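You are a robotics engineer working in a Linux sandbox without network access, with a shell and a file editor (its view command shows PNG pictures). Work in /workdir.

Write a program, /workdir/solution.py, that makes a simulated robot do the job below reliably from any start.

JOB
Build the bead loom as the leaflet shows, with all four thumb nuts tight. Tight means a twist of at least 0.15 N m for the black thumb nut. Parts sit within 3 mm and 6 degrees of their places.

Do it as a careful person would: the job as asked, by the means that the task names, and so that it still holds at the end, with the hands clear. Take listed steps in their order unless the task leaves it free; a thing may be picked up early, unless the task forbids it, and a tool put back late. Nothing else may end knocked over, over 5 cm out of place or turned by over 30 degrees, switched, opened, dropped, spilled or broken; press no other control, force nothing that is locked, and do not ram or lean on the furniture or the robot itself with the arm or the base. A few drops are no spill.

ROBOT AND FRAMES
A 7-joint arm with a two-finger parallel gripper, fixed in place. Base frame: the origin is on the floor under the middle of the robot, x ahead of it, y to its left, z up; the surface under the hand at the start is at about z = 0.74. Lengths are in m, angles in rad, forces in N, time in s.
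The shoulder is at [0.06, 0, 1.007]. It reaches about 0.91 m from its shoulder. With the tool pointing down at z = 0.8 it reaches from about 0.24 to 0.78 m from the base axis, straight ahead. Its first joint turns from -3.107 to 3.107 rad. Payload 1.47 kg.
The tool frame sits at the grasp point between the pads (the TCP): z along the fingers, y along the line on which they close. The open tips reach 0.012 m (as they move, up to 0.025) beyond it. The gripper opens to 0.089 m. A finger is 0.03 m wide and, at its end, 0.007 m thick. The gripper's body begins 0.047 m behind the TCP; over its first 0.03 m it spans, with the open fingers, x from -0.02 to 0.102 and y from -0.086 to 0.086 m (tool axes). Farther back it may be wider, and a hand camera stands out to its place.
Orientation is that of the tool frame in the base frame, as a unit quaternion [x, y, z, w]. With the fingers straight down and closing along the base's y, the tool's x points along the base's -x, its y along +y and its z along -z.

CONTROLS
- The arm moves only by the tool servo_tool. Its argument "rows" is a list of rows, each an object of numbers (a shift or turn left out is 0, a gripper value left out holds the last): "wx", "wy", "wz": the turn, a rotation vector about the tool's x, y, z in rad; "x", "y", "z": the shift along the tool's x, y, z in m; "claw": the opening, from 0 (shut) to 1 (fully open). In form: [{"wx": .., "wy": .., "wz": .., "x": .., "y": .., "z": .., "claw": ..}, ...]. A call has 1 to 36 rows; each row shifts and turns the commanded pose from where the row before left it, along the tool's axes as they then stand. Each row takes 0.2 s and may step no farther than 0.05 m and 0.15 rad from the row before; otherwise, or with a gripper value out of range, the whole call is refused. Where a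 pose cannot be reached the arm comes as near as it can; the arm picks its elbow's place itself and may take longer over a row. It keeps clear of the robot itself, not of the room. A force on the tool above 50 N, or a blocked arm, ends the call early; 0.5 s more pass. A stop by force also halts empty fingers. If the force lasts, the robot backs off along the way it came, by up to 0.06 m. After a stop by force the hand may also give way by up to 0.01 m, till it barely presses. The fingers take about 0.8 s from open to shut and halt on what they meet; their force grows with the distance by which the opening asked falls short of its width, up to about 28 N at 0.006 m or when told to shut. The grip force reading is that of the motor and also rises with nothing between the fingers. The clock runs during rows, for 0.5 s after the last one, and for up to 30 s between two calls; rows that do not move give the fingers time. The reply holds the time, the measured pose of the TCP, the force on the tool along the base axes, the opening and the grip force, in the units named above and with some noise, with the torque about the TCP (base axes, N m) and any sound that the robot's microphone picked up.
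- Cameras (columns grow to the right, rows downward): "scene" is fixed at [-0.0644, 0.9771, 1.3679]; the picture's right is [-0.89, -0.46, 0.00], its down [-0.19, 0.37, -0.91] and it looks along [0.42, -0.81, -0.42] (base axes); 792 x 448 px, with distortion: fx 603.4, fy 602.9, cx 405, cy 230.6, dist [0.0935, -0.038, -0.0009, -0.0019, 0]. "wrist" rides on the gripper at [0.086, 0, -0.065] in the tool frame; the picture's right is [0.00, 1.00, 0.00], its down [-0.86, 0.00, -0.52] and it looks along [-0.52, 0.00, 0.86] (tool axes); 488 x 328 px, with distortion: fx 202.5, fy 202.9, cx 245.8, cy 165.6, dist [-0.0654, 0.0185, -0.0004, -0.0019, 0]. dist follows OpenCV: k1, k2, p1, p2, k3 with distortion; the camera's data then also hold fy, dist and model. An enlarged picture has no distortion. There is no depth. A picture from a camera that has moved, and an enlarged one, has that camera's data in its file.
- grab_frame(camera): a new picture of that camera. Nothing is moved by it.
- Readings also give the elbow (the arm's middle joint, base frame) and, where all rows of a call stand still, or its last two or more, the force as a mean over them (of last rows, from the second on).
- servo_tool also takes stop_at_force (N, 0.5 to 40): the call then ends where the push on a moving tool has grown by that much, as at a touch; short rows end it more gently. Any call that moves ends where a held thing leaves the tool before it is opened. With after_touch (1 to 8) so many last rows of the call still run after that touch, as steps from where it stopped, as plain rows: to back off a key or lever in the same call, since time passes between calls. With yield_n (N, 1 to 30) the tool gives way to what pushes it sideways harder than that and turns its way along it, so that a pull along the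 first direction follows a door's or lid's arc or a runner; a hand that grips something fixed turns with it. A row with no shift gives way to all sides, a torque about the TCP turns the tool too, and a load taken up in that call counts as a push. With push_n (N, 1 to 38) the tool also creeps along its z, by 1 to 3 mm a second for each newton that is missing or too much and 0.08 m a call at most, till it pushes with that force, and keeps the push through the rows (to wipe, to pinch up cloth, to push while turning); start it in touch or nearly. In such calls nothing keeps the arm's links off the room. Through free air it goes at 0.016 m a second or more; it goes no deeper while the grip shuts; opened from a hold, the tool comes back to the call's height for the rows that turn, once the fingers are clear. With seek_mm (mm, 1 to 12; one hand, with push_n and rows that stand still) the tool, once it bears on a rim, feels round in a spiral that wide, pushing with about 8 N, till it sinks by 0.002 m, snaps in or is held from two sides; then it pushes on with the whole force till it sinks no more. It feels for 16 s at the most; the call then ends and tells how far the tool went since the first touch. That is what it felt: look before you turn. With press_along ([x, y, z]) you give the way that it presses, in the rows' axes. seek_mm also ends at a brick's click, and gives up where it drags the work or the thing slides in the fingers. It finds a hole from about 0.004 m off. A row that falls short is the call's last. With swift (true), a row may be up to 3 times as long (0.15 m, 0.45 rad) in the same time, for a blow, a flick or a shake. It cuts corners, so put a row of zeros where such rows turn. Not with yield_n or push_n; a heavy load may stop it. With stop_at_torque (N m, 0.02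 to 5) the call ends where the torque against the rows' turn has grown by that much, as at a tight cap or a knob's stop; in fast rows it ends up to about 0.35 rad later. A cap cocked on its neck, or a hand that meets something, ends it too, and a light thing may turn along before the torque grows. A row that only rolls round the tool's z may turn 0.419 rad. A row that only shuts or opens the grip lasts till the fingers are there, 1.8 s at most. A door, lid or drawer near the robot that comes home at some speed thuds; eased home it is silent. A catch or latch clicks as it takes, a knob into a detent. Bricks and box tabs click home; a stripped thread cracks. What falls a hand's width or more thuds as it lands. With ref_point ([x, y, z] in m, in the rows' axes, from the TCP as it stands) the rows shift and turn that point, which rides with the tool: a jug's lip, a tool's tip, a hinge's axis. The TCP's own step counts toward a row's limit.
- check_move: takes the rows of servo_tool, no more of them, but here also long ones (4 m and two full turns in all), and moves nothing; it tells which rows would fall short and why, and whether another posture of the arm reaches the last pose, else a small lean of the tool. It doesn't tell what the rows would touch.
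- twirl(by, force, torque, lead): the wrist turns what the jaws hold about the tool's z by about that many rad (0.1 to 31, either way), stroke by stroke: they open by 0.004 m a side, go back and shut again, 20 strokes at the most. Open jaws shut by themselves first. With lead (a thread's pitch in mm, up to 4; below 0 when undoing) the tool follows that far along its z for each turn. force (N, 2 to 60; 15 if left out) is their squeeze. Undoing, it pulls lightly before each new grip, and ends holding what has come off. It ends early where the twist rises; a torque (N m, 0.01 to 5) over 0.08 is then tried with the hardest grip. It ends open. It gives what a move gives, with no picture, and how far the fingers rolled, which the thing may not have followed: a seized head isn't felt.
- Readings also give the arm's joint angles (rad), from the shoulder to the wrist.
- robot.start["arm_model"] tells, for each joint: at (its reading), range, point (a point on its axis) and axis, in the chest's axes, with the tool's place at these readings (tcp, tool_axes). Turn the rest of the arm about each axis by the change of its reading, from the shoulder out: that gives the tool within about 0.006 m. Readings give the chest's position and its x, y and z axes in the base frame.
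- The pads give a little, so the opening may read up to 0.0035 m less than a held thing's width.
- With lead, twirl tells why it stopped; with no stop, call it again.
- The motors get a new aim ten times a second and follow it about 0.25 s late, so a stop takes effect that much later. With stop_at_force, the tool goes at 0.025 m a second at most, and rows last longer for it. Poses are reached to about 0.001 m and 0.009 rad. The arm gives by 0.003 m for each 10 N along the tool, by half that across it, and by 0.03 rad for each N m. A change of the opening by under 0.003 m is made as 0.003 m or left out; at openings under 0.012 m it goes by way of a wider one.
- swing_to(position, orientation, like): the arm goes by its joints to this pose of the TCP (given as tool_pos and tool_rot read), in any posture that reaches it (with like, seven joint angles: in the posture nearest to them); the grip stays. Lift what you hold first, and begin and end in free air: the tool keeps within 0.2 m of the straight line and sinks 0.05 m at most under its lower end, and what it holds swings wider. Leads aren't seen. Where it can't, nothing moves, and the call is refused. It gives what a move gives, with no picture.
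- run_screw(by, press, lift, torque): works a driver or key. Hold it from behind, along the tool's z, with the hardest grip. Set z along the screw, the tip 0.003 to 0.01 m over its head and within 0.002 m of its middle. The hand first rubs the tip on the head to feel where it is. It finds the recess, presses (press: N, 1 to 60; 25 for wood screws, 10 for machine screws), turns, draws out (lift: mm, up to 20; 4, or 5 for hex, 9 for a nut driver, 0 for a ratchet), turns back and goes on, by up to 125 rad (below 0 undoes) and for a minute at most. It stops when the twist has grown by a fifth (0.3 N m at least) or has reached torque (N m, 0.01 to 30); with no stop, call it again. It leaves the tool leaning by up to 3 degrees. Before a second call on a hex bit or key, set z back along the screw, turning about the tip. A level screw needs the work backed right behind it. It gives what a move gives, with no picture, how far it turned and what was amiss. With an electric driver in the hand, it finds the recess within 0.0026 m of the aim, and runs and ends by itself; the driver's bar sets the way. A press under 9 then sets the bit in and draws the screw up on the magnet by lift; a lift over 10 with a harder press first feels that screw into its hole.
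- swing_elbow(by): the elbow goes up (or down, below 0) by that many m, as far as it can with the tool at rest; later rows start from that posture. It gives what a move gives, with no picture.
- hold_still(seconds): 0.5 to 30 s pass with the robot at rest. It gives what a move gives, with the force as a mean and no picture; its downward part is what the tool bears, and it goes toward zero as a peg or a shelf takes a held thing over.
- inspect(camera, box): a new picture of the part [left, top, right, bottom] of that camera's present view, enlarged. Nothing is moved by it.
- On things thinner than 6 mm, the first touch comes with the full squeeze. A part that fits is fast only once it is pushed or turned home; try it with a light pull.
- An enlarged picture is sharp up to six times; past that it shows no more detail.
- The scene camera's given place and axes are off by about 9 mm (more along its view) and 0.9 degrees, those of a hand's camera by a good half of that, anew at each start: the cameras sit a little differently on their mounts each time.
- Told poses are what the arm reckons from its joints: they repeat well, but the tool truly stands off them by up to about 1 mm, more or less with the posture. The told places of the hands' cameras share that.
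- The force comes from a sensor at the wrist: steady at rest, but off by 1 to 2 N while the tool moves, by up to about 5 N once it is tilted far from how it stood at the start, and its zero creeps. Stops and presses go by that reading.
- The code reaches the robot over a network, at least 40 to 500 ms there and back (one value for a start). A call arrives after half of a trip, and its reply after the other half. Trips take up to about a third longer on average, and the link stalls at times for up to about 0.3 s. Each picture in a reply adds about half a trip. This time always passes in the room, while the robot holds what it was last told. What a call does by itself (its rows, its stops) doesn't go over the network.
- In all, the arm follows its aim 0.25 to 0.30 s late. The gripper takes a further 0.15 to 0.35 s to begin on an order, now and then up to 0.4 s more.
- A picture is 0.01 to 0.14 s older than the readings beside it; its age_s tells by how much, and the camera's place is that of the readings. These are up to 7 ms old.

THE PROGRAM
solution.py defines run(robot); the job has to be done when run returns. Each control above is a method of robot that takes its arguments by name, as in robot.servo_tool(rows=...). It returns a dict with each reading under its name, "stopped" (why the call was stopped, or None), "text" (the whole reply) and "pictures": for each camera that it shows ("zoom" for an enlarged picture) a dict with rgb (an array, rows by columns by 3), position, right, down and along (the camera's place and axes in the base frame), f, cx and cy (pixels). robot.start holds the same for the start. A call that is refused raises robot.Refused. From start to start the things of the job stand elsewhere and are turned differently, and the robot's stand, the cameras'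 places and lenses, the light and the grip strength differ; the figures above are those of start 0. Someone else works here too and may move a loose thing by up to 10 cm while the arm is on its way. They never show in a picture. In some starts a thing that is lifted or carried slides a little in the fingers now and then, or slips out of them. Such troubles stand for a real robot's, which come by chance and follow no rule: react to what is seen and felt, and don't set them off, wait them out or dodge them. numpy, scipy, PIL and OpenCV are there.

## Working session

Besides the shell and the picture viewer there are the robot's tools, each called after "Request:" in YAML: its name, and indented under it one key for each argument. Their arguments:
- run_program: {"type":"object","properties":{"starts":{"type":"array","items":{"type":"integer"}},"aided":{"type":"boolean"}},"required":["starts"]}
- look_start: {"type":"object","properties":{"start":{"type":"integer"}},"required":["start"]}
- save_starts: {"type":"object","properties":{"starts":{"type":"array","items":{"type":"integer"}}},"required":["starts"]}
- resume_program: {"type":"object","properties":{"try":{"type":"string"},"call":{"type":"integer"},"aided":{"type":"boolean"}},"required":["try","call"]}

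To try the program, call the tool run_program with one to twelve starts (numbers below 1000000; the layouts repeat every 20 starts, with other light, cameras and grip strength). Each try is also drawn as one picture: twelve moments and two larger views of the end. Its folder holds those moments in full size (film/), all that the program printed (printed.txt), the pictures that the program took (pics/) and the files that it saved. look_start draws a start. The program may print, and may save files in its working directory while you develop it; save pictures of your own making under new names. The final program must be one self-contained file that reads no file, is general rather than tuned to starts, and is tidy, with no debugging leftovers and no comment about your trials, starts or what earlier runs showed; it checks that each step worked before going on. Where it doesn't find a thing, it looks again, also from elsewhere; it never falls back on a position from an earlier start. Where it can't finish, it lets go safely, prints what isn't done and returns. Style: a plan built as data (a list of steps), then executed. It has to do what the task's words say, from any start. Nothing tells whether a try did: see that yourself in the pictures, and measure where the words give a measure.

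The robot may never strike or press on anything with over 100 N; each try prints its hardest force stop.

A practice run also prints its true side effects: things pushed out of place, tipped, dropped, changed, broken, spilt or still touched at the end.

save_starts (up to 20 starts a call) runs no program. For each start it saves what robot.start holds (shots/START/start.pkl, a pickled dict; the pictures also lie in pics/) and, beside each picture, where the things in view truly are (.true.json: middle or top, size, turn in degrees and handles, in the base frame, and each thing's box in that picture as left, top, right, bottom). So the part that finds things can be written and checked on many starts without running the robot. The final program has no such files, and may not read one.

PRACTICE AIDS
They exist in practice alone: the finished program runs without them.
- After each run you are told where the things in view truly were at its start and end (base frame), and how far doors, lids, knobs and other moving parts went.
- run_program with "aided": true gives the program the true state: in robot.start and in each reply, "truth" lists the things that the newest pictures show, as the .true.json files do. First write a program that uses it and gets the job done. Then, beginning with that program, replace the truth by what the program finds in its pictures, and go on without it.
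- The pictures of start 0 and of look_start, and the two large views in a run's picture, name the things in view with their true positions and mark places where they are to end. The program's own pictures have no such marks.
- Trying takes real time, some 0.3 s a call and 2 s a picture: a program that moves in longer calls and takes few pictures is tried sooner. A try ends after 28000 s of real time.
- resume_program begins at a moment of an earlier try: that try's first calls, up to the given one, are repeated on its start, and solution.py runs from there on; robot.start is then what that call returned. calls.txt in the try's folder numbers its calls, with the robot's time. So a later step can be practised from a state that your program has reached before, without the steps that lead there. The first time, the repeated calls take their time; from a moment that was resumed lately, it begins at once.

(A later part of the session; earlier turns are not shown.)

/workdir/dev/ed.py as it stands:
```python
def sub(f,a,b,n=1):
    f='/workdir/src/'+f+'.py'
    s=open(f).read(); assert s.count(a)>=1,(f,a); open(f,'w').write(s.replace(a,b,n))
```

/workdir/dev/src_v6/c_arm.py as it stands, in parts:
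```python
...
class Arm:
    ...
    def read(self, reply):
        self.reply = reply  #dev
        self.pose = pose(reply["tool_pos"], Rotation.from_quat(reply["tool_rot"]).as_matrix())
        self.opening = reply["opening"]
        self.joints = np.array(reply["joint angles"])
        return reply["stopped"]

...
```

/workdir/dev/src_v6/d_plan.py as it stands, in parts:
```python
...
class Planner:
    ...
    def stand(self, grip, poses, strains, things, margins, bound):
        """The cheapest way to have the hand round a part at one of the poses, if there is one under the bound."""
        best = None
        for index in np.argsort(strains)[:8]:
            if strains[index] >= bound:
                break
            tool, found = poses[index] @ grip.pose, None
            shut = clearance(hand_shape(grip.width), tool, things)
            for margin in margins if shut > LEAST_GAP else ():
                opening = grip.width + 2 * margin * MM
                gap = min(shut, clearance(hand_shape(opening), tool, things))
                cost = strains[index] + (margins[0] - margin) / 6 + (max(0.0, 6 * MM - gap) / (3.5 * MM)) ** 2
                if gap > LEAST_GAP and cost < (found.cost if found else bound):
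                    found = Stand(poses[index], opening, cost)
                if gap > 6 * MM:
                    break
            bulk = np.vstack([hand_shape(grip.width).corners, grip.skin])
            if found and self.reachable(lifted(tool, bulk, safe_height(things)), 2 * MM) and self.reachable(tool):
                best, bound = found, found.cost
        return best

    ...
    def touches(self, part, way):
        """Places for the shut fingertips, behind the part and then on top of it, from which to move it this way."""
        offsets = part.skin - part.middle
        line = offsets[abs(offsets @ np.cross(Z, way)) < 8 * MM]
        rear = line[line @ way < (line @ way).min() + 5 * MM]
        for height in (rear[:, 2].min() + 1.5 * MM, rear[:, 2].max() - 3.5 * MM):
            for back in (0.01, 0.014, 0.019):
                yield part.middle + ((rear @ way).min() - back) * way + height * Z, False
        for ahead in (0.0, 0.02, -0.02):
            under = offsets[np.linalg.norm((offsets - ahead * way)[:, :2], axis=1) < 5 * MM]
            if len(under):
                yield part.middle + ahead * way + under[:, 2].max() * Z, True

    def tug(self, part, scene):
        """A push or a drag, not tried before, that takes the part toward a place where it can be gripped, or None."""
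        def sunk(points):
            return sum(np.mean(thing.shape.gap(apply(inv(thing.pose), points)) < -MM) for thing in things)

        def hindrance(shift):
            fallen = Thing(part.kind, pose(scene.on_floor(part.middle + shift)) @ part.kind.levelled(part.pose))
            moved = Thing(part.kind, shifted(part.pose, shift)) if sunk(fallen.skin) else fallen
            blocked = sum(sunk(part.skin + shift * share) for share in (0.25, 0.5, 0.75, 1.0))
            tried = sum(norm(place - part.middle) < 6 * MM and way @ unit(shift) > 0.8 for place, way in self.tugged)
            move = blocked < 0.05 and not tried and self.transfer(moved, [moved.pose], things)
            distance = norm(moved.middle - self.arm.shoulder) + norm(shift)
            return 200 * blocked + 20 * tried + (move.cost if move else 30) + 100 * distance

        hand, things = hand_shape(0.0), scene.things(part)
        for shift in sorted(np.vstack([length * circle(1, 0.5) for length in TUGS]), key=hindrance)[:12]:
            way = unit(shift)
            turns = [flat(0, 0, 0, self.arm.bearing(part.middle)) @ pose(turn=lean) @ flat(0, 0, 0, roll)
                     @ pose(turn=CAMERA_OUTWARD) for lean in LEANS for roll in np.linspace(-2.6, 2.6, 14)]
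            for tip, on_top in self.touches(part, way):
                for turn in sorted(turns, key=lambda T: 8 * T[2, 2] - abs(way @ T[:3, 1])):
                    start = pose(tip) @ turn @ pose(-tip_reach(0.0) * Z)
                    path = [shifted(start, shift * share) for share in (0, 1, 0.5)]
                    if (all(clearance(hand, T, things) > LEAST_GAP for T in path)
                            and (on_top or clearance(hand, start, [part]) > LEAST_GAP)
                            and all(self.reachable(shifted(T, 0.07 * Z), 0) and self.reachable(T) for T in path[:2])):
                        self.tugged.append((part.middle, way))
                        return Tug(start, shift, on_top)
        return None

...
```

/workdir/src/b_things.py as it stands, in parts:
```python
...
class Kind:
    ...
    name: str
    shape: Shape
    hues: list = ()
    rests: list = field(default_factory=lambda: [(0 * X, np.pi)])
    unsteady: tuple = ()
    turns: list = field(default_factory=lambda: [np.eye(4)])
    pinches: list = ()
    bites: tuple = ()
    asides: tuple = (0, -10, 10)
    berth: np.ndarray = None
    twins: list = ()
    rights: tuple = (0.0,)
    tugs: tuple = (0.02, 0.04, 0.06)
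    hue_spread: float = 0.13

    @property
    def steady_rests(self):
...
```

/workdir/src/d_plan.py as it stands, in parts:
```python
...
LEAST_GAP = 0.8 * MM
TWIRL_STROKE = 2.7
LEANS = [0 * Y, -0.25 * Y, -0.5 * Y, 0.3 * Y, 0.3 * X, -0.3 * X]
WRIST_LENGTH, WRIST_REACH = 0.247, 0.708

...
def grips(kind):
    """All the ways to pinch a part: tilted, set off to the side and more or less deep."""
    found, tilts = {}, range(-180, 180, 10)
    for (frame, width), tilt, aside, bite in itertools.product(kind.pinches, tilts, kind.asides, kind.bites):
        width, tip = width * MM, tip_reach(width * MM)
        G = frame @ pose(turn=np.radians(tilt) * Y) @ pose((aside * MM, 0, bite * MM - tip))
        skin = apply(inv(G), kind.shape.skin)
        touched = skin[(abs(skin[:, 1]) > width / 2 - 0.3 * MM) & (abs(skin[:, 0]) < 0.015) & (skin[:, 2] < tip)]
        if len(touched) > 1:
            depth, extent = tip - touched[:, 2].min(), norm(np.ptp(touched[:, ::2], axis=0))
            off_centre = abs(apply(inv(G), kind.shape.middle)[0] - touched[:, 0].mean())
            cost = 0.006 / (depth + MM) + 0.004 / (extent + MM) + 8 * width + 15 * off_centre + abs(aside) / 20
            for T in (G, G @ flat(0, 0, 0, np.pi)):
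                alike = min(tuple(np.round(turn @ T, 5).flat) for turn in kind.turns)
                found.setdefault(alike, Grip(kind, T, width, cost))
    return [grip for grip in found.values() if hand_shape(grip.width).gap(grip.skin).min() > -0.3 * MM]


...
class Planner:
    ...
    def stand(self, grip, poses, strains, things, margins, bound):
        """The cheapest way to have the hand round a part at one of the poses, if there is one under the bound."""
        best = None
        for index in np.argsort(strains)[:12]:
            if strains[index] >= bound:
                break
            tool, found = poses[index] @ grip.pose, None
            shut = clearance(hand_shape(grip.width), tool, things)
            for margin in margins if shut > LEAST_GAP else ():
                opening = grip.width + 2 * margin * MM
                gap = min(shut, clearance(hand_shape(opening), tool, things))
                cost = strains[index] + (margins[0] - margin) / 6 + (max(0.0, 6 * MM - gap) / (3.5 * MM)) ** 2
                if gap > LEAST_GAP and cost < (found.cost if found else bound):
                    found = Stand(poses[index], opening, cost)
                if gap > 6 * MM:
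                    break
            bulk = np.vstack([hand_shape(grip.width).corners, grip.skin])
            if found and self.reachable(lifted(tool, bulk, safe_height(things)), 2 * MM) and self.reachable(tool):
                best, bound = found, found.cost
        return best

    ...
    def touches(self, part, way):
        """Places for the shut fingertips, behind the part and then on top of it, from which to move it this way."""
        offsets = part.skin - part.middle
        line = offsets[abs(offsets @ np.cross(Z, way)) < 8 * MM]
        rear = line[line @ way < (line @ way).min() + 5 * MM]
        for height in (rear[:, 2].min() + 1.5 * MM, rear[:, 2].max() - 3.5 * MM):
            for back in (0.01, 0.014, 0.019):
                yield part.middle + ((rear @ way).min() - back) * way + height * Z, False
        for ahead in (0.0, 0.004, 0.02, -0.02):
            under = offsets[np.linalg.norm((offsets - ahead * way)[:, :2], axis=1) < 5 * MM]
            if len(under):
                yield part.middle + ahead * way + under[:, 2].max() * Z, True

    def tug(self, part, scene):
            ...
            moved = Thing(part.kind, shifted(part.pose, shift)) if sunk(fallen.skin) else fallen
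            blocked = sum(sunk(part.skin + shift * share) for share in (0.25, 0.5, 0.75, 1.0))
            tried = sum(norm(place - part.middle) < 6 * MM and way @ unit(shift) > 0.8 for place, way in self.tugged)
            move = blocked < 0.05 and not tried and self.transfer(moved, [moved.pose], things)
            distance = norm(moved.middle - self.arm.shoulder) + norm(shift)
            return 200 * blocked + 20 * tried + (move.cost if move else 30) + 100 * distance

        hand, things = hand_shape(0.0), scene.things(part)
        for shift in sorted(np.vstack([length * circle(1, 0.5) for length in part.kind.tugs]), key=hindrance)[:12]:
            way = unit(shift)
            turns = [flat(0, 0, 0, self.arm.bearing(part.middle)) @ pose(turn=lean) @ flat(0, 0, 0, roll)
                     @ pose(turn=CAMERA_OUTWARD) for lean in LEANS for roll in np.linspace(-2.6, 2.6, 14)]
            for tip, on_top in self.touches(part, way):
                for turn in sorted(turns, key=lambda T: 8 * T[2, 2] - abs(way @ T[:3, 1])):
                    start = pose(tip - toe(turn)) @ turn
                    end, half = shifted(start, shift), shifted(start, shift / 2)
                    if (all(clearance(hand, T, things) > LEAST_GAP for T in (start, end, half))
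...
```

Request:
run_program:
  starts: [142,143,144,145,146,147,148,149]

```text
start 142: the program ran to its end; ended at 123 s after 52 calls; force stops 0; side effects: none; picture: runs/021_start142/film.png
truly, at the start (base frame, m): loom bed middle [0.53, 0.346, 0.773], turned 149.0 degrees; loom post middle [0.236, 0.58, 0.767], turned -45.0 degrees; loom post middle [0.285, 0.53, 0.767], turned 135.0 degrees; warp roller middle [0.287, 0.616, 0.755], turned -135.0 degrees; red warp comb middle [0.346, 0.654, 0.776], turned 45.0 degrees; reel pin middle [0.406, 0.593, 0.774], turned -45.0 degrees; red thread reel middle [0.356, 0.544, 0.76], turned -45.0 degrees; loom post middle [0.645, 0.12, 0.767], turned 121.0 degrees; loom post middle [0.776, 0.039, 0.767], turned -167.0 degrees; warp roller middle [0.734, 0.168, 0.755], turned -135.0 degrees; red warp comb middle [0.793, 0.206, 0.776], turned 45.0 degrees; reel pin middle [0.853, 0.147, 0.774], turned -45.0 degrees; white thread reel middle [0.804, 0.097, 0.76], turned -45.0 degrees; black thumb nut middle [0.195, 0.539, 0.753], turned -45.0 degrees; black thumb nut middle [0.244, 0.489, 0.753], turned -45.0 degrees; black thumb nut middle [0.734, 0.007, 0.753], turned 58.0 degrees
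truly, at the end (base frame, m): loom bed middle [0.53, 0.346, 0.773], turned 149.0 degrees; loom post middle [0.236, 0.58, 0.767], turned -45.0 degrees; loom post middle [0.285, 0.53, 0.767], turned 135.0 degrees; warp roller middle [0.287, 0.616, 0.755], turned -135.0 degrees; red warp comb middle [0.346, 0.654, 0.776], turned 45.0 degrees; reel pin middle [0.402, 0.595, 0.775], turned -43.0 degrees; red thread reel middle [0.356, 0.544, 0.76], turned -45.0 degrees; loom post middle [0.645, 0.12, 0.767], turned 121.0 degrees; loom post middle [0.776, 0.039, 0.767], turned -167.0 degrees; warp roller middle [0.734, 0.168, 0.755], turned -135.0 degrees; red warp comb middle [0.793, 0.206, 0.776], turned 45.0 degrees; reel pin middle [0.853, 0.147, 0.774], turned -45.0 degrees; white thread reel middle [0.804, 0.097, 0.76], turned -45.0 degrees; black thumb nut middle [0.195, 0.539, 0.753], turned -45.0 degrees; black thumb nut middle [0.244, 0.489, 0.753], turned -45.0 degrees; black thumb nut middle [0.734, 0.007, 0.753], turned 58.0 degrees
UNFINISHED the pin cannot be found

start 143: the program ran to its end; ended at 614 s after 278 calls; force stops 0; side effects: none; picture: runs/021_start143/film.png
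truly, at the start (base frame, m): loom bed middle [0.467, 0.462, 0.773], turned -42.0 degrees; loom post middle [0.158, 0.653, 0.767], turned -45.0 degrees; loom post middle [0.207, 0.603, 0.767], turned 135.0 degrees; warp roller middle [0.208, 0.689, 0.755], turned -135.0 degrees; red warp comb middle [0.267, 0.727, 0.776], turned 45.0 degrees; reel pin middle [0.327, 0.667, 0.774], turned -45.0 degrees; red thread reel middle [0.233, 0.547, 0.76], turned 11.0 degrees; loom post middle [0.6, 0.181, 0.767], turned 133.0 degrees; loom post middle [0.702, 0.128, 0.767], turned -150.0 degrees; warp roller middle [0.654, 0.231, 0.755], turned -123.0 degrees; red warp comb middle [0.704, 0.28, 0.776], turned 57.0 degrees; reel pin middle [0.775, 0.234, 0.774], turned -33.0 degrees; white thread reel middle [0.737, 0.175, 0.76], turned -33.0 degrees; black thumb nut middle [0.117, 0.612, 0.753], turned -45.0 degrees; black thumb nut middle [0.166, 0.562, 0.753], turned -45.0 degrees; black thumb nut middle [0.512, 0.204, 0.748], turned -73.0 degrees
truly, at the end (base frame, m): loom bed middle [0.467, 0.462, 0.773], turned -42.0 degrees; loom post middle [0.159, 0.653, 0.767], turned -45.0 degrees; loom post middle [0.209, 0.604, 0.767], turned 135.0 degrees; warp roller middle [0.21, 0.69, 0.755], turned -135.0 degrees; red warp comb middle [0.269, 0.728, 0.776], turned 45.0 degrees; reel pin middle [0.33, 0.696, 0.749], turned 45.0 degrees; red thread reel middle [0.234, 0.547, 0.76], turned 11.0 degrees; loom post middle [0.6, 0.181, 0.767], turned 133.0 degrees; loom post middle [0.702, 0.128, 0.767], turned -150.0 degrees; warp roller middle [0.654, 0.231, 0.755], turned -123.0 degrees; red warp comb middle [0.704, 0.28, 0.776], turned 57.0 degrees; reel pin middle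 [0.775, 0.234, 0.774], turned -33.0 degrees; white thread reel middle [0.737, 0.175, 0.76], turned -33.0 degrees; black thumb nut middle [0.118, 0.612, 0.753], turned -45.0 degrees; black thumb nut middle [0.168, 0.563, 0.753], turned -45.0 degrees; black thumb nut middle [0.512, 0.204, 0.748], turned -73.0 degrees
UNFINISHED pin 1: too many tries

start 144: the program ran to its end; ended at 719 s after 277 calls; force stops 0; side effects: none; picture: runs/021_start144/film.png
truly, at the start (base frame, m): loom bed middle [0.339, 0.351, 0.773], turned -94.0 degrees; loom post middle [0.077, 0.589, 0.767], turned -44.0 degrees; loom post middle [0.166, 0.642, 0.767], turned -27.0 degrees; warp roller middle [0.127, 0.626, 0.755], turned -134.0 degrees; red warp comb middle [0.185, 0.665, 0.776], turned 46.0 degrees; reel pin middle [0.247, 0.606, 0.774], turned -44.0 degrees; red thread reel middle [0.173, 0.514, 0.76], turned 133.0 degrees; loom post middle [0.547, 0.095, 0.767], turned -161.0 degrees; loom post middle [0.452, 0.118, 0.762], turned 64.0 degrees; warp roller middle [0.59, 0.158, 0.755], turned -131.0 degrees; red warp comb middle [0.647, 0.2, 0.776], turned 49.0 degrees; reel pin middle [0.711, 0.145, 0.774], turned -41.0 degrees; white thread reel middle [0.497, 0.057, 0.76], turned 178.0 degrees; black thumb nut middle [0.024, 0.56, 0.753], turned -65.0 degrees; black thumb nut middle [0.097, 0.495, 0.753], turned 71.0 degrees; black thumb nut middle [0.634, 0.027, 0.753], turned -84.0 degrees
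truly, at the end (base frame, m): loom bed middle [0.339, 0.351, 0.773], turned -94.0 degrees; loom post middle [0.077, 0.589, 0.767], turned -44.0 degrees; loom post middle [0.166, 0.642, 0.767], turned -27.0 degrees; warp roller middle [0.127, 0.626, 0.755], turned -134.0 degrees; red warp comb middle [0.185, 0.665, 0.776], turned 46.0 degrees; reel pin middle [0.238, 0.655, 0.749], turned 46.0 degrees; red thread reel middle [0.173, 0.514, 0.76], turned 133.0 degrees; loom post middle [0.547, 0.095, 0.767], turned -161.0 degrees; loom post middle [0.452, 0.118, 0.762], turned 64.0 degrees; warp roller middle [0.59, 0.158, 0.755], turned -131.0 degrees; red warp comb middle [0.647, 0.2, 0.776], turned 49.0 degrees; reel pin middle [0.711, 0.145, 0.774], turned -41.0 degrees; white thread reel middle [0.497, 0.057, 0.76], turned 178.0 degrees; black thumb nut middle [0.024, 0.56, 0.753], turned -65.0 degrees; black thumb nut middle [0.097, 0.495, 0.753], turned 71.0 degrees; black thumb nut middle [0.634, 0.027, 0.753], turned -84.0 degrees
UNFINISHED pin 1: too many tries

start 145: the program ran to its end; ended at 712 s after 285 calls; force stops 0; side effects: none; picture: runs/021_start145/film.png
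truly, at the start (base frame, m): loom bed middle [0.548, 0.283, 0.773], turned -58.0 degrees; loom post middle [0.43, 0.47, 0.762], turned 71.0 degrees; loom post middle [0.278, 0.462, 0.767], turned 135.0 degrees; warp roller middle [0.279, 0.548, 0.755], turned -135.0 degrees; red warp comb middle [0.338, 0.585, 0.776], turned 45.0 degrees; reel pin middle [0.398, 0.525, 0.774], turned -45.0 degrees; red thread reel middle [0.286, 0.395, 0.76], turned 127.0 degrees; loom post middle [0.648, 0.049, 0.767], turned 42.0 degrees; loom post middle [0.732, -0.016, 0.767], turned 141.0 degrees; warp roller middle [0.724, 0.07, 0.755], turned -129.0 degrees; red warp comb middle [0.778, 0.114, 0.776], turned 51.0 degrees; reel pin middle [0.845, 0.061, 0.774], turned -39.0 degrees; white thread reel middle [0.801, 0.006, 0.76], turned -39.0 degrees; black thumb nut middle [0.223, 0.487, 0.753], turned 0.0 degrees; black thumb nut middle [0.237, 0.421, 0.753], turned -45.0 degrees; black thumb nut middle [0.641, -0.017, 0.753], turned -39.0 degrees
truly, at the end (base frame, m): loom bed middle [0.548, 0.283, 0.773], turned -58.0 degrees; loom post middle [0.43, 0.47, 0.762], turned 71.0 degrees; loom post middle [0.278, 0.462, 0.767], turned 135.0 degrees; warp roller middle [0.279, 0.548, 0.755], turned -135.0 degrees; red warp comb middle [0.338, 0.586, 0.776], turned 45.0 degrees; reel pin middle [0.385, 0.572, 0.749], turned -143.0 degrees; red thread reel middle [0.286, 0.395, 0.76], turned 128.0 degrees; loom post middle [0.648, 0.049, 0.767], turned 42.0 degrees; loom post middle [0.732, -0.016, 0.767], turned 141.0 degrees; warp roller middle [0.724, 0.07, 0.755], turned -129.0 degrees; red warp comb middle [0.778, 0.114, 0.776], turned 51.0 degrees; reel pin middle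 [0.845, 0.061, 0.774], turned -39.0 degrees; white thread reel middle [0.801, 0.006, 0.76], turned -39.0 degrees; black thumb nut middle [0.223, 0.487, 0.753], turned 0.0 degrees; black thumb nut middle [0.237, 0.421, 0.753], turned -45.0 degrees; black thumb nut middle [0.641, -0.017, 0.753], turned -39.0 degrees
UNFINISHED pin 1: too many tries

start 146: the program ran to its end; ended at 732 s after 324 calls; force stops 0; side effects: none; picture: runs/021_start146/film.png
truly, at the start (base frame, m): loom bed middle [0.385, 0.304, 0.773], turned 96.0 degrees; loom post middle [0.12, 0.55, 0.767], turned -48.0 degrees; loom post middle [0.167, 0.498, 0.767], turned 132.0 degrees; warp roller middle [0.173, 0.583, 0.755], turned -138.0 degrees; red warp comb middle [0.234, 0.618, 0.776], turned 42.0 degrees; reel pin middle [0.291, 0.554, 0.774], turned -48.0 degrees; red thread reel middle [0.238, 0.508, 0.76], turned -48.0 degrees; loom post middle [0.562, 0.098, 0.767], turned 134.0 degrees; loom post middle [0.612, 0.039, 0.767], turned 122.0 degrees; warp roller middle [0.632, 0.122, 0.755], turned -148.0 degrees; red warp comb middle [0.699, 0.146, 0.776], turned 32.0 degrees; reel pin middle [0.744, 0.074, 0.774], turned -58.0 degrees; white thread reel middle [0.664, 0.039, 0.76], turned -40.0 degrees; black thumb nut middle [0.077, 0.512, 0.753], turned -48.0 degrees; black thumb nut middle [0.124, 0.459, 0.753], turned -48.0 degrees; black thumb nut middle [0.535, 0.041, 0.753], turned 13.0 degrees
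truly, at the end (base frame, m): loom bed middle [0.385, 0.304, 0.773], turned 96.0 degrees; loom post middle [0.122, 0.55, 0.767], turned -49.0 degrees; loom post middle [0.168, 0.497, 0.767], turned 131.0 degrees; warp roller middle [0.175, 0.583, 0.755], turned -139.0 degrees; red warp comb middle [0.236, 0.617, 0.776], turned 41.0 degrees; reel pin middle [0.339, 0.264, 0.773], turned -112.0 degrees; red thread reel middle [0.239, 0.507, 0.76], turned -49.0 degrees; loom post middle [0.562, 0.098, 0.767], turned 134.0 degrees; loom post middle [0.613, 0.039, 0.767], turned 122.0 degrees; warp roller middle [0.633, 0.122, 0.755], turned -148.0 degrees; red warp comb middle [0.699, 0.146, 0.776], turned 32.0 degrees; reel pin middle [0.705, 0.182, 0.749], turned 23.0 degrees; white thread reel middle [0.664, 0.039, 0.76], turned -40.0 degrees; black thumb nut middle [0.078, 0.512, 0.753], turned -49.0 degrees; black thumb nut middle [0.124, 0.459, 0.753], turned -49.0 degrees; black thumb nut middle [0.535, 0.041, 0.753], turned 13.0 degrees
pin 1 done
UNFINISHED pin 2: too many tries

start 147: the program ran to its end; ended at 634 s after 270 calls; force stops 0; side effects: none; picture: runs/021_start147/film.png
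truly, at the start (base frame, m): loom bed middle [0.475, 0.21, 0.773], turned -145.0 degrees; loom post middle [0.215, 0.462, 0.767], turned 56.0 degrees; loom post middle [0.243, 0.426, 0.767], turned 135.0 degrees; warp roller middle [0.244, 0.512, 0.755], turned -135.0 degrees; red warp comb middle [0.303, 0.55, 0.776], turned 45.0 degrees; reel pin middle [0.363, 0.49, 0.774], turned -45.0 degrees; red thread reel middle [0.387, 0.41, 0.755], turned 133.0 degrees; loom post middle [0.569, 0.054, 0.762], turned -138.0 degrees; loom post middle [0.768, -0.02, 0.767], turned -124.0 degrees; warp roller middle [0.689, 0.037, 0.755], turned -136.0 degrees; red warp comb middle [0.748, 0.075, 0.776], turned 44.0 degrees; reel pin middle [0.808, 0.014, 0.774], turned -46.0 degrees; white thread reel middle [0.694, -0.116, 0.76], turned 33.0 degrees; black thumb nut middle [0.16, 0.472, 0.753], turned -47.0 degrees; black thumb nut middle [0.202, 0.385, 0.753], turned -45.0 degrees; black thumb nut middle [0.596, -0.039, 0.753], turned -46.0 degrees
truly, at the end (base frame, m): loom bed middle [0.475, 0.21, 0.773], turned -145.0 degrees; loom post middle [0.215, 0.462, 0.767], turned 56.0 degrees; loom post middle [0.243, 0.426, 0.767], turned 135.0 degrees; warp roller middle [0.244, 0.512, 0.755], turned -135.0 degrees; red warp comb middle [0.303, 0.55, 0.776], turned 45.0 degrees; reel pin middle [0.363, 0.49, 0.774], turned -45.0 degrees; red thread reel middle [0.387, 0.41, 0.755], turned 133.0 degrees; loom post middle [0.569, 0.054, 0.762], turned -138.0 degrees; loom post middle [0.773, -0.022, 0.767], turned -125.0 degrees; warp roller middle [0.694, 0.036, 0.755], turned -136.0 degrees; red warp comb middle [0.754, 0.073, 0.776], turned 44.0 degrees; reel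 pin middle [0.749, 0.105, 0.749], turned 44.0 degrees; white thread reel middle [0.697, -0.117, 0.76], turned 32.0 degrees; black thumb nut middle [0.16, 0.472, 0.753], turned -47.0 degrees; black thumb nut middle [0.202, 0.385, 0.753], turned -45.0 degrees; black thumb nut middle [0.601, -0.039, 0.753], turned -46.0 degrees
UNFINISHED pin 1: too many tries

start 148: the program ran to its end; ended at 181 s after 90 calls; force stops 0; side effects: none; picture: runs/021_start148/film.png
truly, at the start (base frame, m): loom bed middle [0.498, 0.255, 0.773], turned -118.0 degrees; loom post middle [0.182, 0.541, 0.767], turned -84.0 degrees; loom post middle [0.233, 0.513, 0.767], turned 132.0 degrees; warp roller middle [0.238, 0.599, 0.755], turned -138.0 degrees; red warp comb middle [0.298, 0.634, 0.776], turned 42.0 degrees; reel pin middle [0.356, 0.572, 0.774], turned -48.0 degrees; red thread reel middle [0.363, 0.374, 0.755], turned 143.0 degrees; loom post middle [0.671, 0.213, 0.762], turned -131.0 degrees; loom post middle [0.605, 0.027, 0.767], turned -59.0 degrees; warp roller middle [0.693, 0.108, 0.755], turned -137.0 degrees; red warp comb middle [0.753, 0.144, 0.776], turned 43.0 degrees; reel pin middle [0.811, 0.082, 0.774], turned -47.0 degrees; white thread reel middle [0.789, 0.045, 0.76], turned -134.0 degrees; black thumb nut middle [0.419, 0.504, 0.748], turned -168.0 degrees; black thumb nut middle [0.19, 0.474, 0.753], turned -48.0 degrees; black thumb nut middle [0.699, -0.053, 0.753], turned 55.0 degrees
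truly, at the end (base frame, m): loom bed middle [0.498, 0.255, 0.773], turned -118.0 degrees; loom post middle [0.182, 0.541, 0.767], turned -84.0 degrees; loom post middle [0.233, 0.513, 0.767], turned 132.0 degrees; warp roller middle [0.238, 0.599, 0.755], turned -138.0 degrees; red warp comb middle [0.298, 0.634, 0.776], turned 42.0 degrees; reel pin middle [0.356, 0.576, 0.774], turned -59.0 degrees; red thread reel middle [0.363, 0.374, 0.755], turned 143.0 degrees; loom post middle [0.671, 0.213, 0.762], turned -131.0 degrees; loom post middle [0.605, 0.027, 0.767], turned -59.0 degrees; warp roller middle [0.693, 0.108, 0.755], turned -137.0 degrees; red warp comb middle [0.753, 0.144, 0.776], turned 43.0 degrees; reel pin middle [0.811, 0.082, 0.774], turned -47.0 degrees; white thread reel middle [0.789, 0.045, 0.76], turned -134.0 degrees; black thumb nut middle [0.419, 0.504, 0.748], turned -168.0 degrees; black thumb nut middle [0.19, 0.474, 0.753], turned -48.0 degrees; black thumb nut middle [0.699, -0.053, 0.753], turned 55.0 degrees
UNFINISHED the pin cannot be found

start 149: the program ran to its end; ended at 675 s after 283 calls; force stops 0; side effects: none; picture: runs/021_start149/film.png
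truly, at the start (base frame, m): loom bed middle [0.452, 0.39, 0.773], turned -45.0 degrees; loom post middle [0.172, 0.639, 0.767], turned -139.0 degrees; loom post middle [0.243, 0.568, 0.767], turned 135.0 degrees; warp roller middle [0.244, 0.654, 0.755], turned -135.0 degrees; red warp comb middle [0.303, 0.692, 0.776], turned 45.0 degrees; reel pin middle [0.363, 0.631, 0.774], turned -45.0 degrees; red thread reel middle [0.299, 0.576, 0.76], turned 148.0 degrees; loom post middle [0.574, 0.202, 0.762], turned 167.0 degrees; loom post middle [0.692, 0.018, 0.767], turned 163.0 degrees; warp roller middle [0.704, 0.176, 0.755], turned -136.0 degrees; red warp comb middle [0.764, 0.212, 0.776], turned 44.0 degrees; reel pin middle [0.823, 0.151, 0.774], turned -46.0 degrees; white thread reel middle [0.744, 0.058, 0.76], turned -78.0 degrees; black thumb nut middle [0.152, 0.576, 0.753], turned -45.0 degrees; black thumb nut middle [0.237, 0.486, 0.753], turned 128.0 degrees; black thumb nut middle [0.491, 0.194, 0.748], turned 5.0 degrees
truly, at the end (base frame, m): loom bed middle [0.452, 0.39, 0.773], turned -45.0 degrees; loom post middle [0.166, 0.634, 0.767], turned -140.0 degrees; loom post middle [0.236, 0.562, 0.767], turned 134.0 degrees; warp roller middle [0.238, 0.647, 0.755], turned -136.0 degrees; red warp comb middle [0.298, 0.684, 0.776], turned 44.0 degrees; reel pin middle [0.37, 0.637, 0.749], turned -136.0 degrees; red thread reel middle [0.292, 0.569, 0.76], turned 147.0 degrees; loom post middle [0.574, 0.202, 0.762], turned 167.0 degrees; loom post middle [0.692, 0.018, 0.767], turned 163.0 degrees; warp roller middle [0.704, 0.176, 0.755], turned -136.0 degrees; red warp comb middle [0.764, 0.212, 0.776], turned 44.0 degrees; reel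 pin middle [0.823, 0.151, 0.774], turned -46.0 degrees; white thread reel middle [0.744, 0.058, 0.76], turned -78.0 degrees; black thumb nut middle [0.145, 0.572, 0.753], turned -46.0 degrees; black thumb nut middle [0.229, 0.48, 0.753], turned 127.0 degrees; black thumb nut middle [0.491, 0.194, 0.748], turned 5.0 degrees
UNFINISHED pin 1: too many tries
```

```bash
cd /workdir; for s in 142 143 144 145 146 147 148 149; do echo "--- $s"; awk '/== lay/{f=1} f' runs/021_start$s/log.txt | grep -E "== |PIN|tug|move|grip |MISHAP|lay" | sed -E 's/^[0-9]+ +//; s/ +/ /g; s/\[ /[/g' | awk '/^tug /{sub(/\] \[.*/,"]"); } {printf "%s; ", substr($0,1,62)} /PIN/{ }' | sed 's/PIN/\nPIN/g' | cut -c1-230; echo; done
```

```text
--- 142
== lay 119.072 -19.894 0; grip 0.0 error [0.68 0.3 -0.44] [-0.3, 0.0, -0.2]; lay failed the pin is not in the fingers; == pin 1 120.8; 

--- 143
== lay 120.699 -19.501 -8; grip 7.9 error [-0.03 -0.9 -0.45] [-0.1, -0.3, -1.2]; == pin 1 130.5; 
PIN [120.64 -24.16 3.16] 9; tug None None None; 
PIN [120.83 -23.26 9.63] 9; tug [-0. -0.01 0. ] True [1.21 0.77 0.78 0. -0.25 0.59]; tugged [-2.07 -6.66 -0.33]; 
PIN [117.69 -28.14 10.26] 9; tug [0.01 -0.01 0. ] True [1.21 0.76 0.78 0. -0.25 -2.61]; tugged [4.69 -4.44 0.1 ]; 
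PIN [118.65 -35.13 9.77] 9; tug [0. -0.01 0. ] True [1.19 0.76 0.78 0. -0.25 0.59]; tugged [0.97 -6.78 0.15]; MISHAP the arm fell short [0.34 0.7 0.84] 260.1; 
PIN [112.34 -42.14 9.8 ] 10; tug [0.01 -0.01 0. ] True [1.19 0.75 0.78 0. -0.25 -2.61]; tugged [6.29 -4.77 -5.21]; 
PIN [107.53 -46.24 11.72] -0; tug [0.01 -0. 0. ] True [1.19 0.75 0.78 0. -0.25 -2.61]; tugged [5.96 -1.01 0.22]; 
PIN [108.06 -46.25 9.73] -2; tug [-0. 0.01 0. ] True [1.19 0.75 0.78 0. -0.25 0.99]; tugged [-1.02 6.95 -0.22]; 
PIN [107.44 -43.27 11.4 ] -1; tug [0.01 0.01 0. ] True [1.19 0.75 0.78 0. -0.25 0.99]; tugged [4.52 4.56 0.02]; 
PIN [107.88 -43. 10.29] -2; tug [-0. 0.01 0. ] True [1.19 0.75 0.78 0. -0.25 0.99]; tugged [-1.01 6.19 1.25]; 
PIN [107.83 -43.15 9.3 ] -2; tug [0.01 0. 0. ] True [1.19 0.75 0.78 0. -0.25 -2.61]; tugged [7.45 3.42 -5.12]; 
PIN [107.85 -44.58 11.1 ] 0; tug [0.01 -0.01 0. ] True [1.19 0.75 0.78 0. -0.25 -2.61]; tugged [4.43 -4.06 0.03]; 
PIN [109.04 -47.18 9.31] -2; tug [-0.01 0.01 0. ] True [1.19 0.75 0.78 0. -0.25 0.59]; tugged [-4.33 5.72 -0.03]; 

--- 144
== lay 126.392 5.059 0; grip 8.1 error [-0.12 -0.72 -0.36] [-1.0, 0.2, 0.1]; == pin 1 143.4; 
PIN [127.64 2.86 10.32] -0; tug [-0.01 -0.01 0. ] True [1.32 0.7 0.78 -0.3 -0. 0.59]; tugged [-2.99 -4.56 -0.19]; 
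PIN [124.7 2.18 10.03] -0; tug [0. -0.01 0. ] True [1.34 0.7 0.78 0.3 -0. 2.61]; tugged [2.31 -5.12 0.36]; 
PIN [124.64 -2.39 10.31] -0; tug [-0.01 -0. 0. ] True [1.32 0.7 0.78 -0.3 -0. 0.6 ]; tugged [-5.83 0.27 -0.27]; 
PIN [121.76 2.49 9.24] -0; tug [-0.01 0.01 0. ] True [1.34 0.7 0.78 0.3 -0. -0.59]; tugged [-3.38 4.57 -0.8 ]; 
PIN [123.78 8.46 10.09] 0; tug [-0.01 -0.01 0. ] True [1.33 0.7 0.78 -0.3 -0. 0.59]; tugged [-3.3 -4.59 -0.12]; 
PIN [120.73 8.63 9.3 ] -0; tug [0.01 -0.01 0. ] True [1.35 0.7 0.78 0.3 -0. -0.59]; tugged [4.24 -3.35 -0.47]; 
PIN [121.74 -0.82 10.17] 0; tug [-0.01 -0.01 0. ] True [1.32 0.7 0.78 -0.3 -0. 0.59]; tugged [-3.35 -5.22 0.43]; 
PIN [120.21 -0.7 9.32] 0; tug [0.01 -0. 0. ] True [1.34 0.7 0.78 0.3 -0. -0.59]; tugged [7.45 -0.47 -0.58]; 
PIN [125.38 -7.02 10.14] 0; tug [-0. -0.01 0. ] True [1.3 0.69 0.78 -0.3 -0. -2.21]; tugged [-1.6 -6.46 -0.42]; 
PIN [122.01 -8.71 9.73] 0; tug [-0.01 -0. 0. ] True [1.31 0.69 0.78 -0.3 -0. -2.6 ]; tugged [-6.28 -2.44 -0.11]; 
PIN [119.65 -7.13 9.24] 0; tug [0.01 -0.01 0. ] True [1.31 0.69 0.78 -0.3 -0. -2.21]; tugged [3.71 -3.84 -0.18]; 
PIN [120.37 -13.68 9.2 ] -0; tug [0. -0.01 0. ] True [1.3 0.69 0.78 -0.3 -0. 0.99]; tugged [0.94 -6.45 -1.06]; 

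--- 145
== lay 118.421 -5.676 -8; grip 8.0 error [-0.19 -0.04 -0.34] [-0.3, -0.5, 0.7]; == pin 1 141.2; 
PIN [117.17 -8.02 9.28] 8; tug [0. -0.01 0. ] True [1.05 0.67 0.78 0. -0.25 0.59]; tugged [2.95 -6.7 -0.47]; 
PIN [115.42 -15.69 9.14] 7; tug [0. -0.01 0. ] True [1.05 0.67 0.78 0. -0.25 -2.61]; tugged [2.39 -6.09 0.08]; 
PIN [114.15 -21.5 9.24] 7; tug [-0.01 0. 0. ] True [1.04 0.67 0.78 -0.3 -0. 0.59]; tugged [-6.57 5.14 -1.12]; 
PIN [114.18 -13.47 9.42] 7; tug [-0.01 0. 0. ] True [1.06 0.67 0.78 -0.3 -0. -2.6 ]; tugged [-6.29 3.71 0.35]; 
PIN [114.37 -13.58 9.54] 8; tug [0.01 -0. 0. ] True [1.04 0.66 0.78 -0.3 -0.01 -2.22]; tugged [5.03 -1.25 0.37]; 
PIN [114.49 -16.34 9.3 ] 7; tug [-0. 0.01 0. ] True [1.07 0.67 0.78 0.3 -0. -0.59]; tugged [-0.93 7.08 0.01]; 
PIN [116.17 -11.45 9.34] 8; tug [-0.01 0. 0. ] True [1.06 0.67 0.78 0. -0.25 0.2 ]; tugged [-5.12 2.95 0.12]; 
PIN [114.19 -3.19 9.28] 7; tug [-0.01 0. 0. ] True [1.07 0.67 0.78 -0.3 -0. 0.59]; tugged [-5.64 3.4 -0.26]; 
PIN [113.47 1.93 9.19] 7; tug [0.01 -0.01 0. ] True [1.05 0.67 0.78 0.01 -0.25 0.17]; tugged [5.19 -3.99 0.38]; 
PIN [113.03 1.61 9.29] 8; tug [0.01 -0.01 0. ] True [1.07 0.67 0.78 -0.3 -0. 0.58]; tugged [5. -4.5 -0.79]; 
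PIN [112.23 -6.88 9.06] 7; tug [0.01 -0.01 0. ] True [1.06 0.67 0.78 -0.3 -0. 0.59]; tugged [4.22 -3.87 -0.64]; 
PIN [113.49 -15.05 9.5 ] 7; tug [0.01 -0. 0. ] True [1.04 0.66 0.78 -0.3 -0.01 -2.22]; tugged [5.52 -1.07 -0.57]; 

--- 146
== lay 117.754 3.173 -8; grip 0.0 error [0.25 0.7 0.47] [1.3, -0.6, 0.7]; lay failed the pin is not in the fingers; == pin 1 132.3; 
PIN [86.61 -57.33 35.63] -8; move True rest 0 0 cost 0.5 0.5 0.0 width 0.008 0.022 0.016; grip 8.1 error [0.1 -0.29 -0.47] [-1.3, 0.7, -0.1]; == lay 121.616 21.971 -8; grip 8.1 error [-0.12 0.28 -0.12] [-0.5, 1.2, -2.4]; == pin 2 
PIN [121.01 21.27 10.01] 11; tug [-0.01 -0. 0. ] True [0.24 0.69 0.78 0.3 -0. -0.59]; tugged [-6.5 0.33 0.02]; 
PIN [119.93 20.88 9.93] 11; tug [-0.01 0.01 0. ] True [0.22 0.69 0.78 -0.3 -0. -2.61]; tugged [-3.15 5.49 0.09]; 
PIN [120.46 26.01 9.74] 11; tug [0. -0.01 0. ] True [0.23 0.69 0.78 -0.3 -0. 0.59]; tugged [2.36 -5.85 -0.96]; 
PIN [120.42 22.07 10.17] 11; tug [-0.01 0.01 0. ] True [0.22 0.69 0.78 -0.3 -0. -2.61]; tugged [-3.23 5.36 -0.3 ]; 
PIN [120.76 28.2 9.86] 11; tug [-0.01 0. 0. ] True [0.23 0.69 0.78 -0.3 -0. -2.61]; tugged [-5.19 2.98 0.16]; 
PIN [120.89 30.96 10.24] 11; tug [-0.01 -0.01 0. ] True [0.25 0.69 0.78 -0. -0.25 -0.2 ]; tugged [-3.78 -5.22 -0.74]; 
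PIN [116.22 27.97 9.94] 11; tug [-0. 0.01 0. ] True [0.23 0.69 0.78 -0.3 -0. -2.61]; tugged [-1.14 5.91 -0.25]; 
PIN [117.38 30.45 10.05] 11; tug [0.01 0.01 0. ] True [0.23 0.69 0.78 -0.3 -0. 0.59]; tugged [4.51 4.31 -0.64]; 
PIN [120.24 32.55 10.16] 10; tug [0. -0.01 0. ] True [0.25 0.69 0.78 -0. -0.25 -0.2 ]; tugged [3.46 -8.11 -4.58]; 
PIN [112.14 28.58 8.8 ] 10; tug [-0.01 0.01 0. ] True [0.25 0.68 0.78 0.3 -0. -0.59]; tugged [-2.14 6.31 -0.23]; 
PIN [114.93 35.47 10.51] 10; tug [-0.01 0.01 0. ] True [0.25 0.68 0.78 -0. -0.25 -0.2 ]; tugged [-4.22 5.42 0.26]; 
PIN [115.55 41.94 11.2 ] 10; tug [-0.01 0.01 0. ] True [0.26 0.68 0.78 -0. -0.25 -0.2 ]; tugged [-2.89 5.12 -0.42]; 

--- 147
== lay 117.099 39.915 -8; grip 7.9 error [0.28 0.19 -0.35] [0.7, 0.0, 0.7]; == pin 1 138.1; 
PIN [116.79 42.29 8.36] 8; tug [-0.01 0.01 0. ] True [0.17 0.7 0.78 -0.3 0. 0.62]; tugged [-3.75 5.87 0.66]; 
PIN [119.09 47.35 9.78] 8; tug [-0.01 -0. 0. ] True [0.17 0.71 0.78 -0. -0.25 -0.59]; tugged [-7.15 -1.73 -0.48]; 
PIN [115.91 52.96 9.3 ] 8; tug [-0.01 0.01 0. ] True [0.18 0.7 0.78 0.3 -0.01 2.22]; tugged [-3.12 5.86 -0.22]; 
PIN [120.1 59.98 9.68] 8; tug [-0.01 -0. 0. ] True [0.19 0.7 0.78 0.3 -0. -0.99]; tugged [-5.76 -0.12 0.16]; 
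PIN [118.27 63.2 8.84] 8; tug [0. -0.01 0. ] True [0.19 0.69 0.78 -0.3 0. -2.18]; tugged [4.19 -6. 0.12]; 
PIN [115.94 55.92 9.26] 8; tug [0. -0.01 0. ] True [0.17 0.7 0.78 0.3 -0. -0.6 ]; tugged [3.06 -7.22 -0.37]; 
PIN [114.78 48.27 9.66] 7; tug [0.01 -0.01 0. ] True [0.16 0.71 0.78 0.3 -0. -0.59]; tugged [6.71 -5.64 -4.14]; 
PIN [108.81 46.36 8.93] 1; tug [-0.01 0.01 0. ] True [0.16 0.7 0.78 -0. -0.25 -0.59]; tugged [-3.96 7.62 -3.88]; 
PIN [108.05 50.5 9.71] 1; tug [0.01 -0. 0. ] True [0.16 0.7 0.78 -0. -0.25 -0.59]; tugged [10.53 0.25 -4.09]; 
PIN [108.44 50.08 10. ] -0; tug [0.01 0. 0. ] True [0.16 0.71 0.78 -0. -0.25 -0.59]; tugged [6.03 1.13 -0.51]; 
PIN [108.38 50.06 10.23] -0; tug [0. 0.01 0. ] True [0.16 0.71 0.78 0.3 -0. -0.59]; tugged [2.88 5.47 -0.67]; 
PIN [107.42 52.12 6.43] 0; tug None None None; 

--- 148
== lay 109.507 -10.055 0; grip 8.1 error [0.31 -0.39 -0.17] [0.2, 0.1, -0.2]; lay failed the pin is not in the fingers; == pin 1 179.3; 

--- 149
== lay 118.902 -23.124 -8; grip 8.0 error [-1.19 -0.26 -0.07] [0.1, 0.1, 0.5]; == pin 1 143.7; 
PIN [116.58 -25.59 9.49] 8; tug [0. -0.01 0. ] True [1.15 0.74 0.78 0. -0.25 -2.61]; tugged [1.76 -5.27 -0.29]; 
PIN [107.49 -33.2 12.43] -1; tug [0.01 -0. 0. ] True [1.14 0.73 0.78 0. -0.25 -2.61]; tugged [5.96 -1.7 -0.38]; 
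PIN [108.66 -32.94 10.04] -1; tug [-0.01 0.01 0. ] True [1.14 0.73 0.78 0. -0.25 -2.61]; tugged [-3.17 7.78 -3.6 ]; 
PIN [106.54 -27.91 9.43] -0; tug [0.01 0.01 0. ] True [1.15 0.73 0.78 0. -0.25 -2.21]; tugged [4.75 3.94 -0.63]; 
PIN [107.52 -28.11 12.81] -1; tug [-0. 0.01 0. ] True [1.14 0.73 0.78 0. -0.25 0.99]; tugged [-1.2 6.12 0.68]; 
PIN [107.53 -28.06 12.51] -1; tug [0.01 -0. 0. ] True [1.15 0.73 0.78 0. -0.25 0.59]; tugged [5.26 -1.38 0.26]; 
PIN [106.89 -29.26 12.19] -0; tug [-0. 0.01 0. ] True [1.14 0.73 0.78 0. -0.25 0.99]; tugged [-1.22 6.66 0.1 ]; 
PIN [106.41 -28.11 9.39] 0; tug [0.01 -0. 0. ] True [1.15 0.73 0.78 0. -0.25 -2.21]; tugged [9.13 -1.3 -4.41]; 
PIN [109.08 -33.41 9.71] -0; tug [0.01 -0.01 0. ] True [1.14 0.73 0.78 0. -0.25 -2.61]; tugged [6.6 -4.75 -4.6 ]; 
PIN [107.2 -40.06 8.61] -0; tug [0.01 -0. 0. ] True [1.13 0.73 0.78 0. -0.25 -2.61]; tugged [7.87 1.07 1.61]; 
PIN [113.69 -46.53 9.94] -1; tug [0. -0.01 0. ] True [1.12 0.73 0.78 0. -0.25 0.59]; tugged [3.29 -7.29 -0.08]; 
PIN [112.36 -53.77 9.41] -1; tug [0. -0.01 0. ] True [1.11 0.73 0.78 0. -0.25 0.59]; tugged [4.68 -7.6 -4.48]; 
```

```bash
cd /workdir && export OMP_NUM_THREADS=1 OPENBLAS_NUM_THREADS=1; cp dev/src_v6/b_things.py src/b_things.py; python - <<'E'
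exec(open('dev/ed.py').read())
sub('d_plan','kind.asides','(0, -10, 10)')
sub('d_plan','for length in part.kind.tugs]','for length in TUGS]')
sub('d_plan','''TWIRL_STROKE = 2.7
''','''TWIRL_STROKE = 2.7
TUGS = (0.02, 0.04, 0.06)
''')
sub('d_plan','np.argsort(strains)[:12]','np.argsort(strains)[:8]')
sub('d_plan','(0.0, 0.004, 0.02, -0.02)','(0.0, 0.02, -0.02)')
E
diff dev/src_v6/d_plan.py src/d_plan.py; grep -hE "tray [0-9]|relocate .* tray" runs/021_start144/log.txt runs/021_start147/log.txt | cut -c1-110 | head -24
```

```text
52c52
<     found, tilts = [], range(-180, 180, 10)
---
>     found, tilts = {}, range(-180, 180, 10)
62,63c62,65
<             found += [Grip(kind, G @ flat(0, 0, 0, flip), width, cost) for flip in (0, np.pi)]
<     return [grip for grip in found if hand_shape(grip.width).gap(grip.skin).min() > -0.3 * MM]
---
>             for T in (G, G @ flat(0, 0, 0, np.pi)):
>                 alike = min(tuple(np.round(turn @ T, 5).flat) for turn in kind.turns)
>                 found.setdefault(alike, Grip(kind, T, width, cost))
>     return [grip for grip in found.values() if hand_shape(grip.width).gap(grip.skin).min() > -0.3 * MM]
92a95,100
> def toe(T):
>     """The middle of the shut fingertips' lowest face, edge or corner, with the tool at T."""
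>     corners = apply(T, hand_shape(0.0).corners)
>     return corners[corners[:, 2] < corners[:, 2].min() + MM].mean(0)
> 
> 
249,253c257,262
<                     start = pose(tip) @ turn @ pose(-tip_reach(0.0) * Z)
<                     path = [shifted(start, shift * share) for share in (0, 1, 0.5)]
<                     if (all(clearance(hand, T, things) > LEAST_GAP for T in path)
<                             and (on_top or clearance(hand, start, [part]) > LEAST_GAP)
<                             and all(self.reachable(shifted(T, 0.07 * Z), 0) and self.reachable(T) for T in path[:2])):
---
>                     start = pose(tip - toe(turn)) @ turn
>                     end, half = shifted(start, shift), shifted(start, shift / 2)
>                     if (all(clearance(hand, T, things) > LEAST_GAP for T in (start, end, half))
>                             and (on_top or clearance(hand, start, [part]) > LEAST_GAP > clearance(hand, half, [part]))
>                             and all(self.reachable(T) and self.reachable(shifted(T, 0.07 * Z), 0)
>                                     for T in (start, end))):
000 tray 0.669 0.017 0.467
000 tray 0.769 0.021 0.607
012   relocate green tray 0.51 [ 0.34 -0.75 -0.75] [0.01 0.02 0.21]
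012    green tray 0.53 [ 0.2  -0.05  1.05] [-0.06 -0.01 -0.24]
018   relocate green tray 0.46 [-0.76 -0.82 -0.72] [-0.05  0.07  0.12]
018    green tray 0.53 [0.24 0.   1.01] [-0.04 -0.02 -0.28]
024   relocate green tray 0.48 [-0.37 -0.15 -0.42] [-0.02  0.04 -0.02]
024    green tray 0.52 [ 0.48 -0.01  1.16] [-0.05 -0.   -0.3 ]
030   relocate green tray 0.51 [-0.21  0.35  0.06] [ 0.06  0.   -0.12]
030    green tray 0.56 [ 0.16 -0.07  0.65] [-0.07 -0.02 -0.13]
036   relocate green tray 0.50 [ 0.14 -0.18 -0.64] [0.03 0.04 0.25]
036    green tray 0.53 [ 0.63 -0.32  0.94] [-0.02 -0.01 -0.23]
042   relocate green tray 0.51 [ 0.14 -0.25 -0.03] [ 0.02  0.02 -0.  ]
042    green tray 0.57 [0.41 0.05 0.68] [-0.04 -0.03 -0.26]
048   relocate green tray 0.52 [-0.17  0.03 -0.6 ] [0.02 0.   0.14]
048    green tray 0.53 [ 0.38 -0.28  0.88] [-0.06 -0.01 -0.16]
054   relocate green tray 0.52 [ 0.22 -0.03 -0.14] [ 0.05  0.01 -0.04]
054    green tray 0.56 [ 0.01 -0.03  0.63] [-0.06 -0.03 -0.1 ]
060   relocate green tray 0.53 [-0.27 -0.2  -0.65] [0.02 0.02 0.1 ]
060    green tray 0.52 [ 0.56 -0.14  0.75] [-0.08 -0.03 -0.1 ]
066   relocate green tray 0.54 [0.33 0.31 0.09] [ 0.05 -0.   -0.01]
066    green tray 0.53 [-0.05 -0.19  0.8 ] [-0.07 -0.02 -0.08]
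072   relocate green tray 0.54 [-0.23 -0.29  0.09] [0.04 0.05 0.07]
072    green tray 0.57 [ 0.35 -0.19  0.63] [-0.08 -0.04 -0.12]
```

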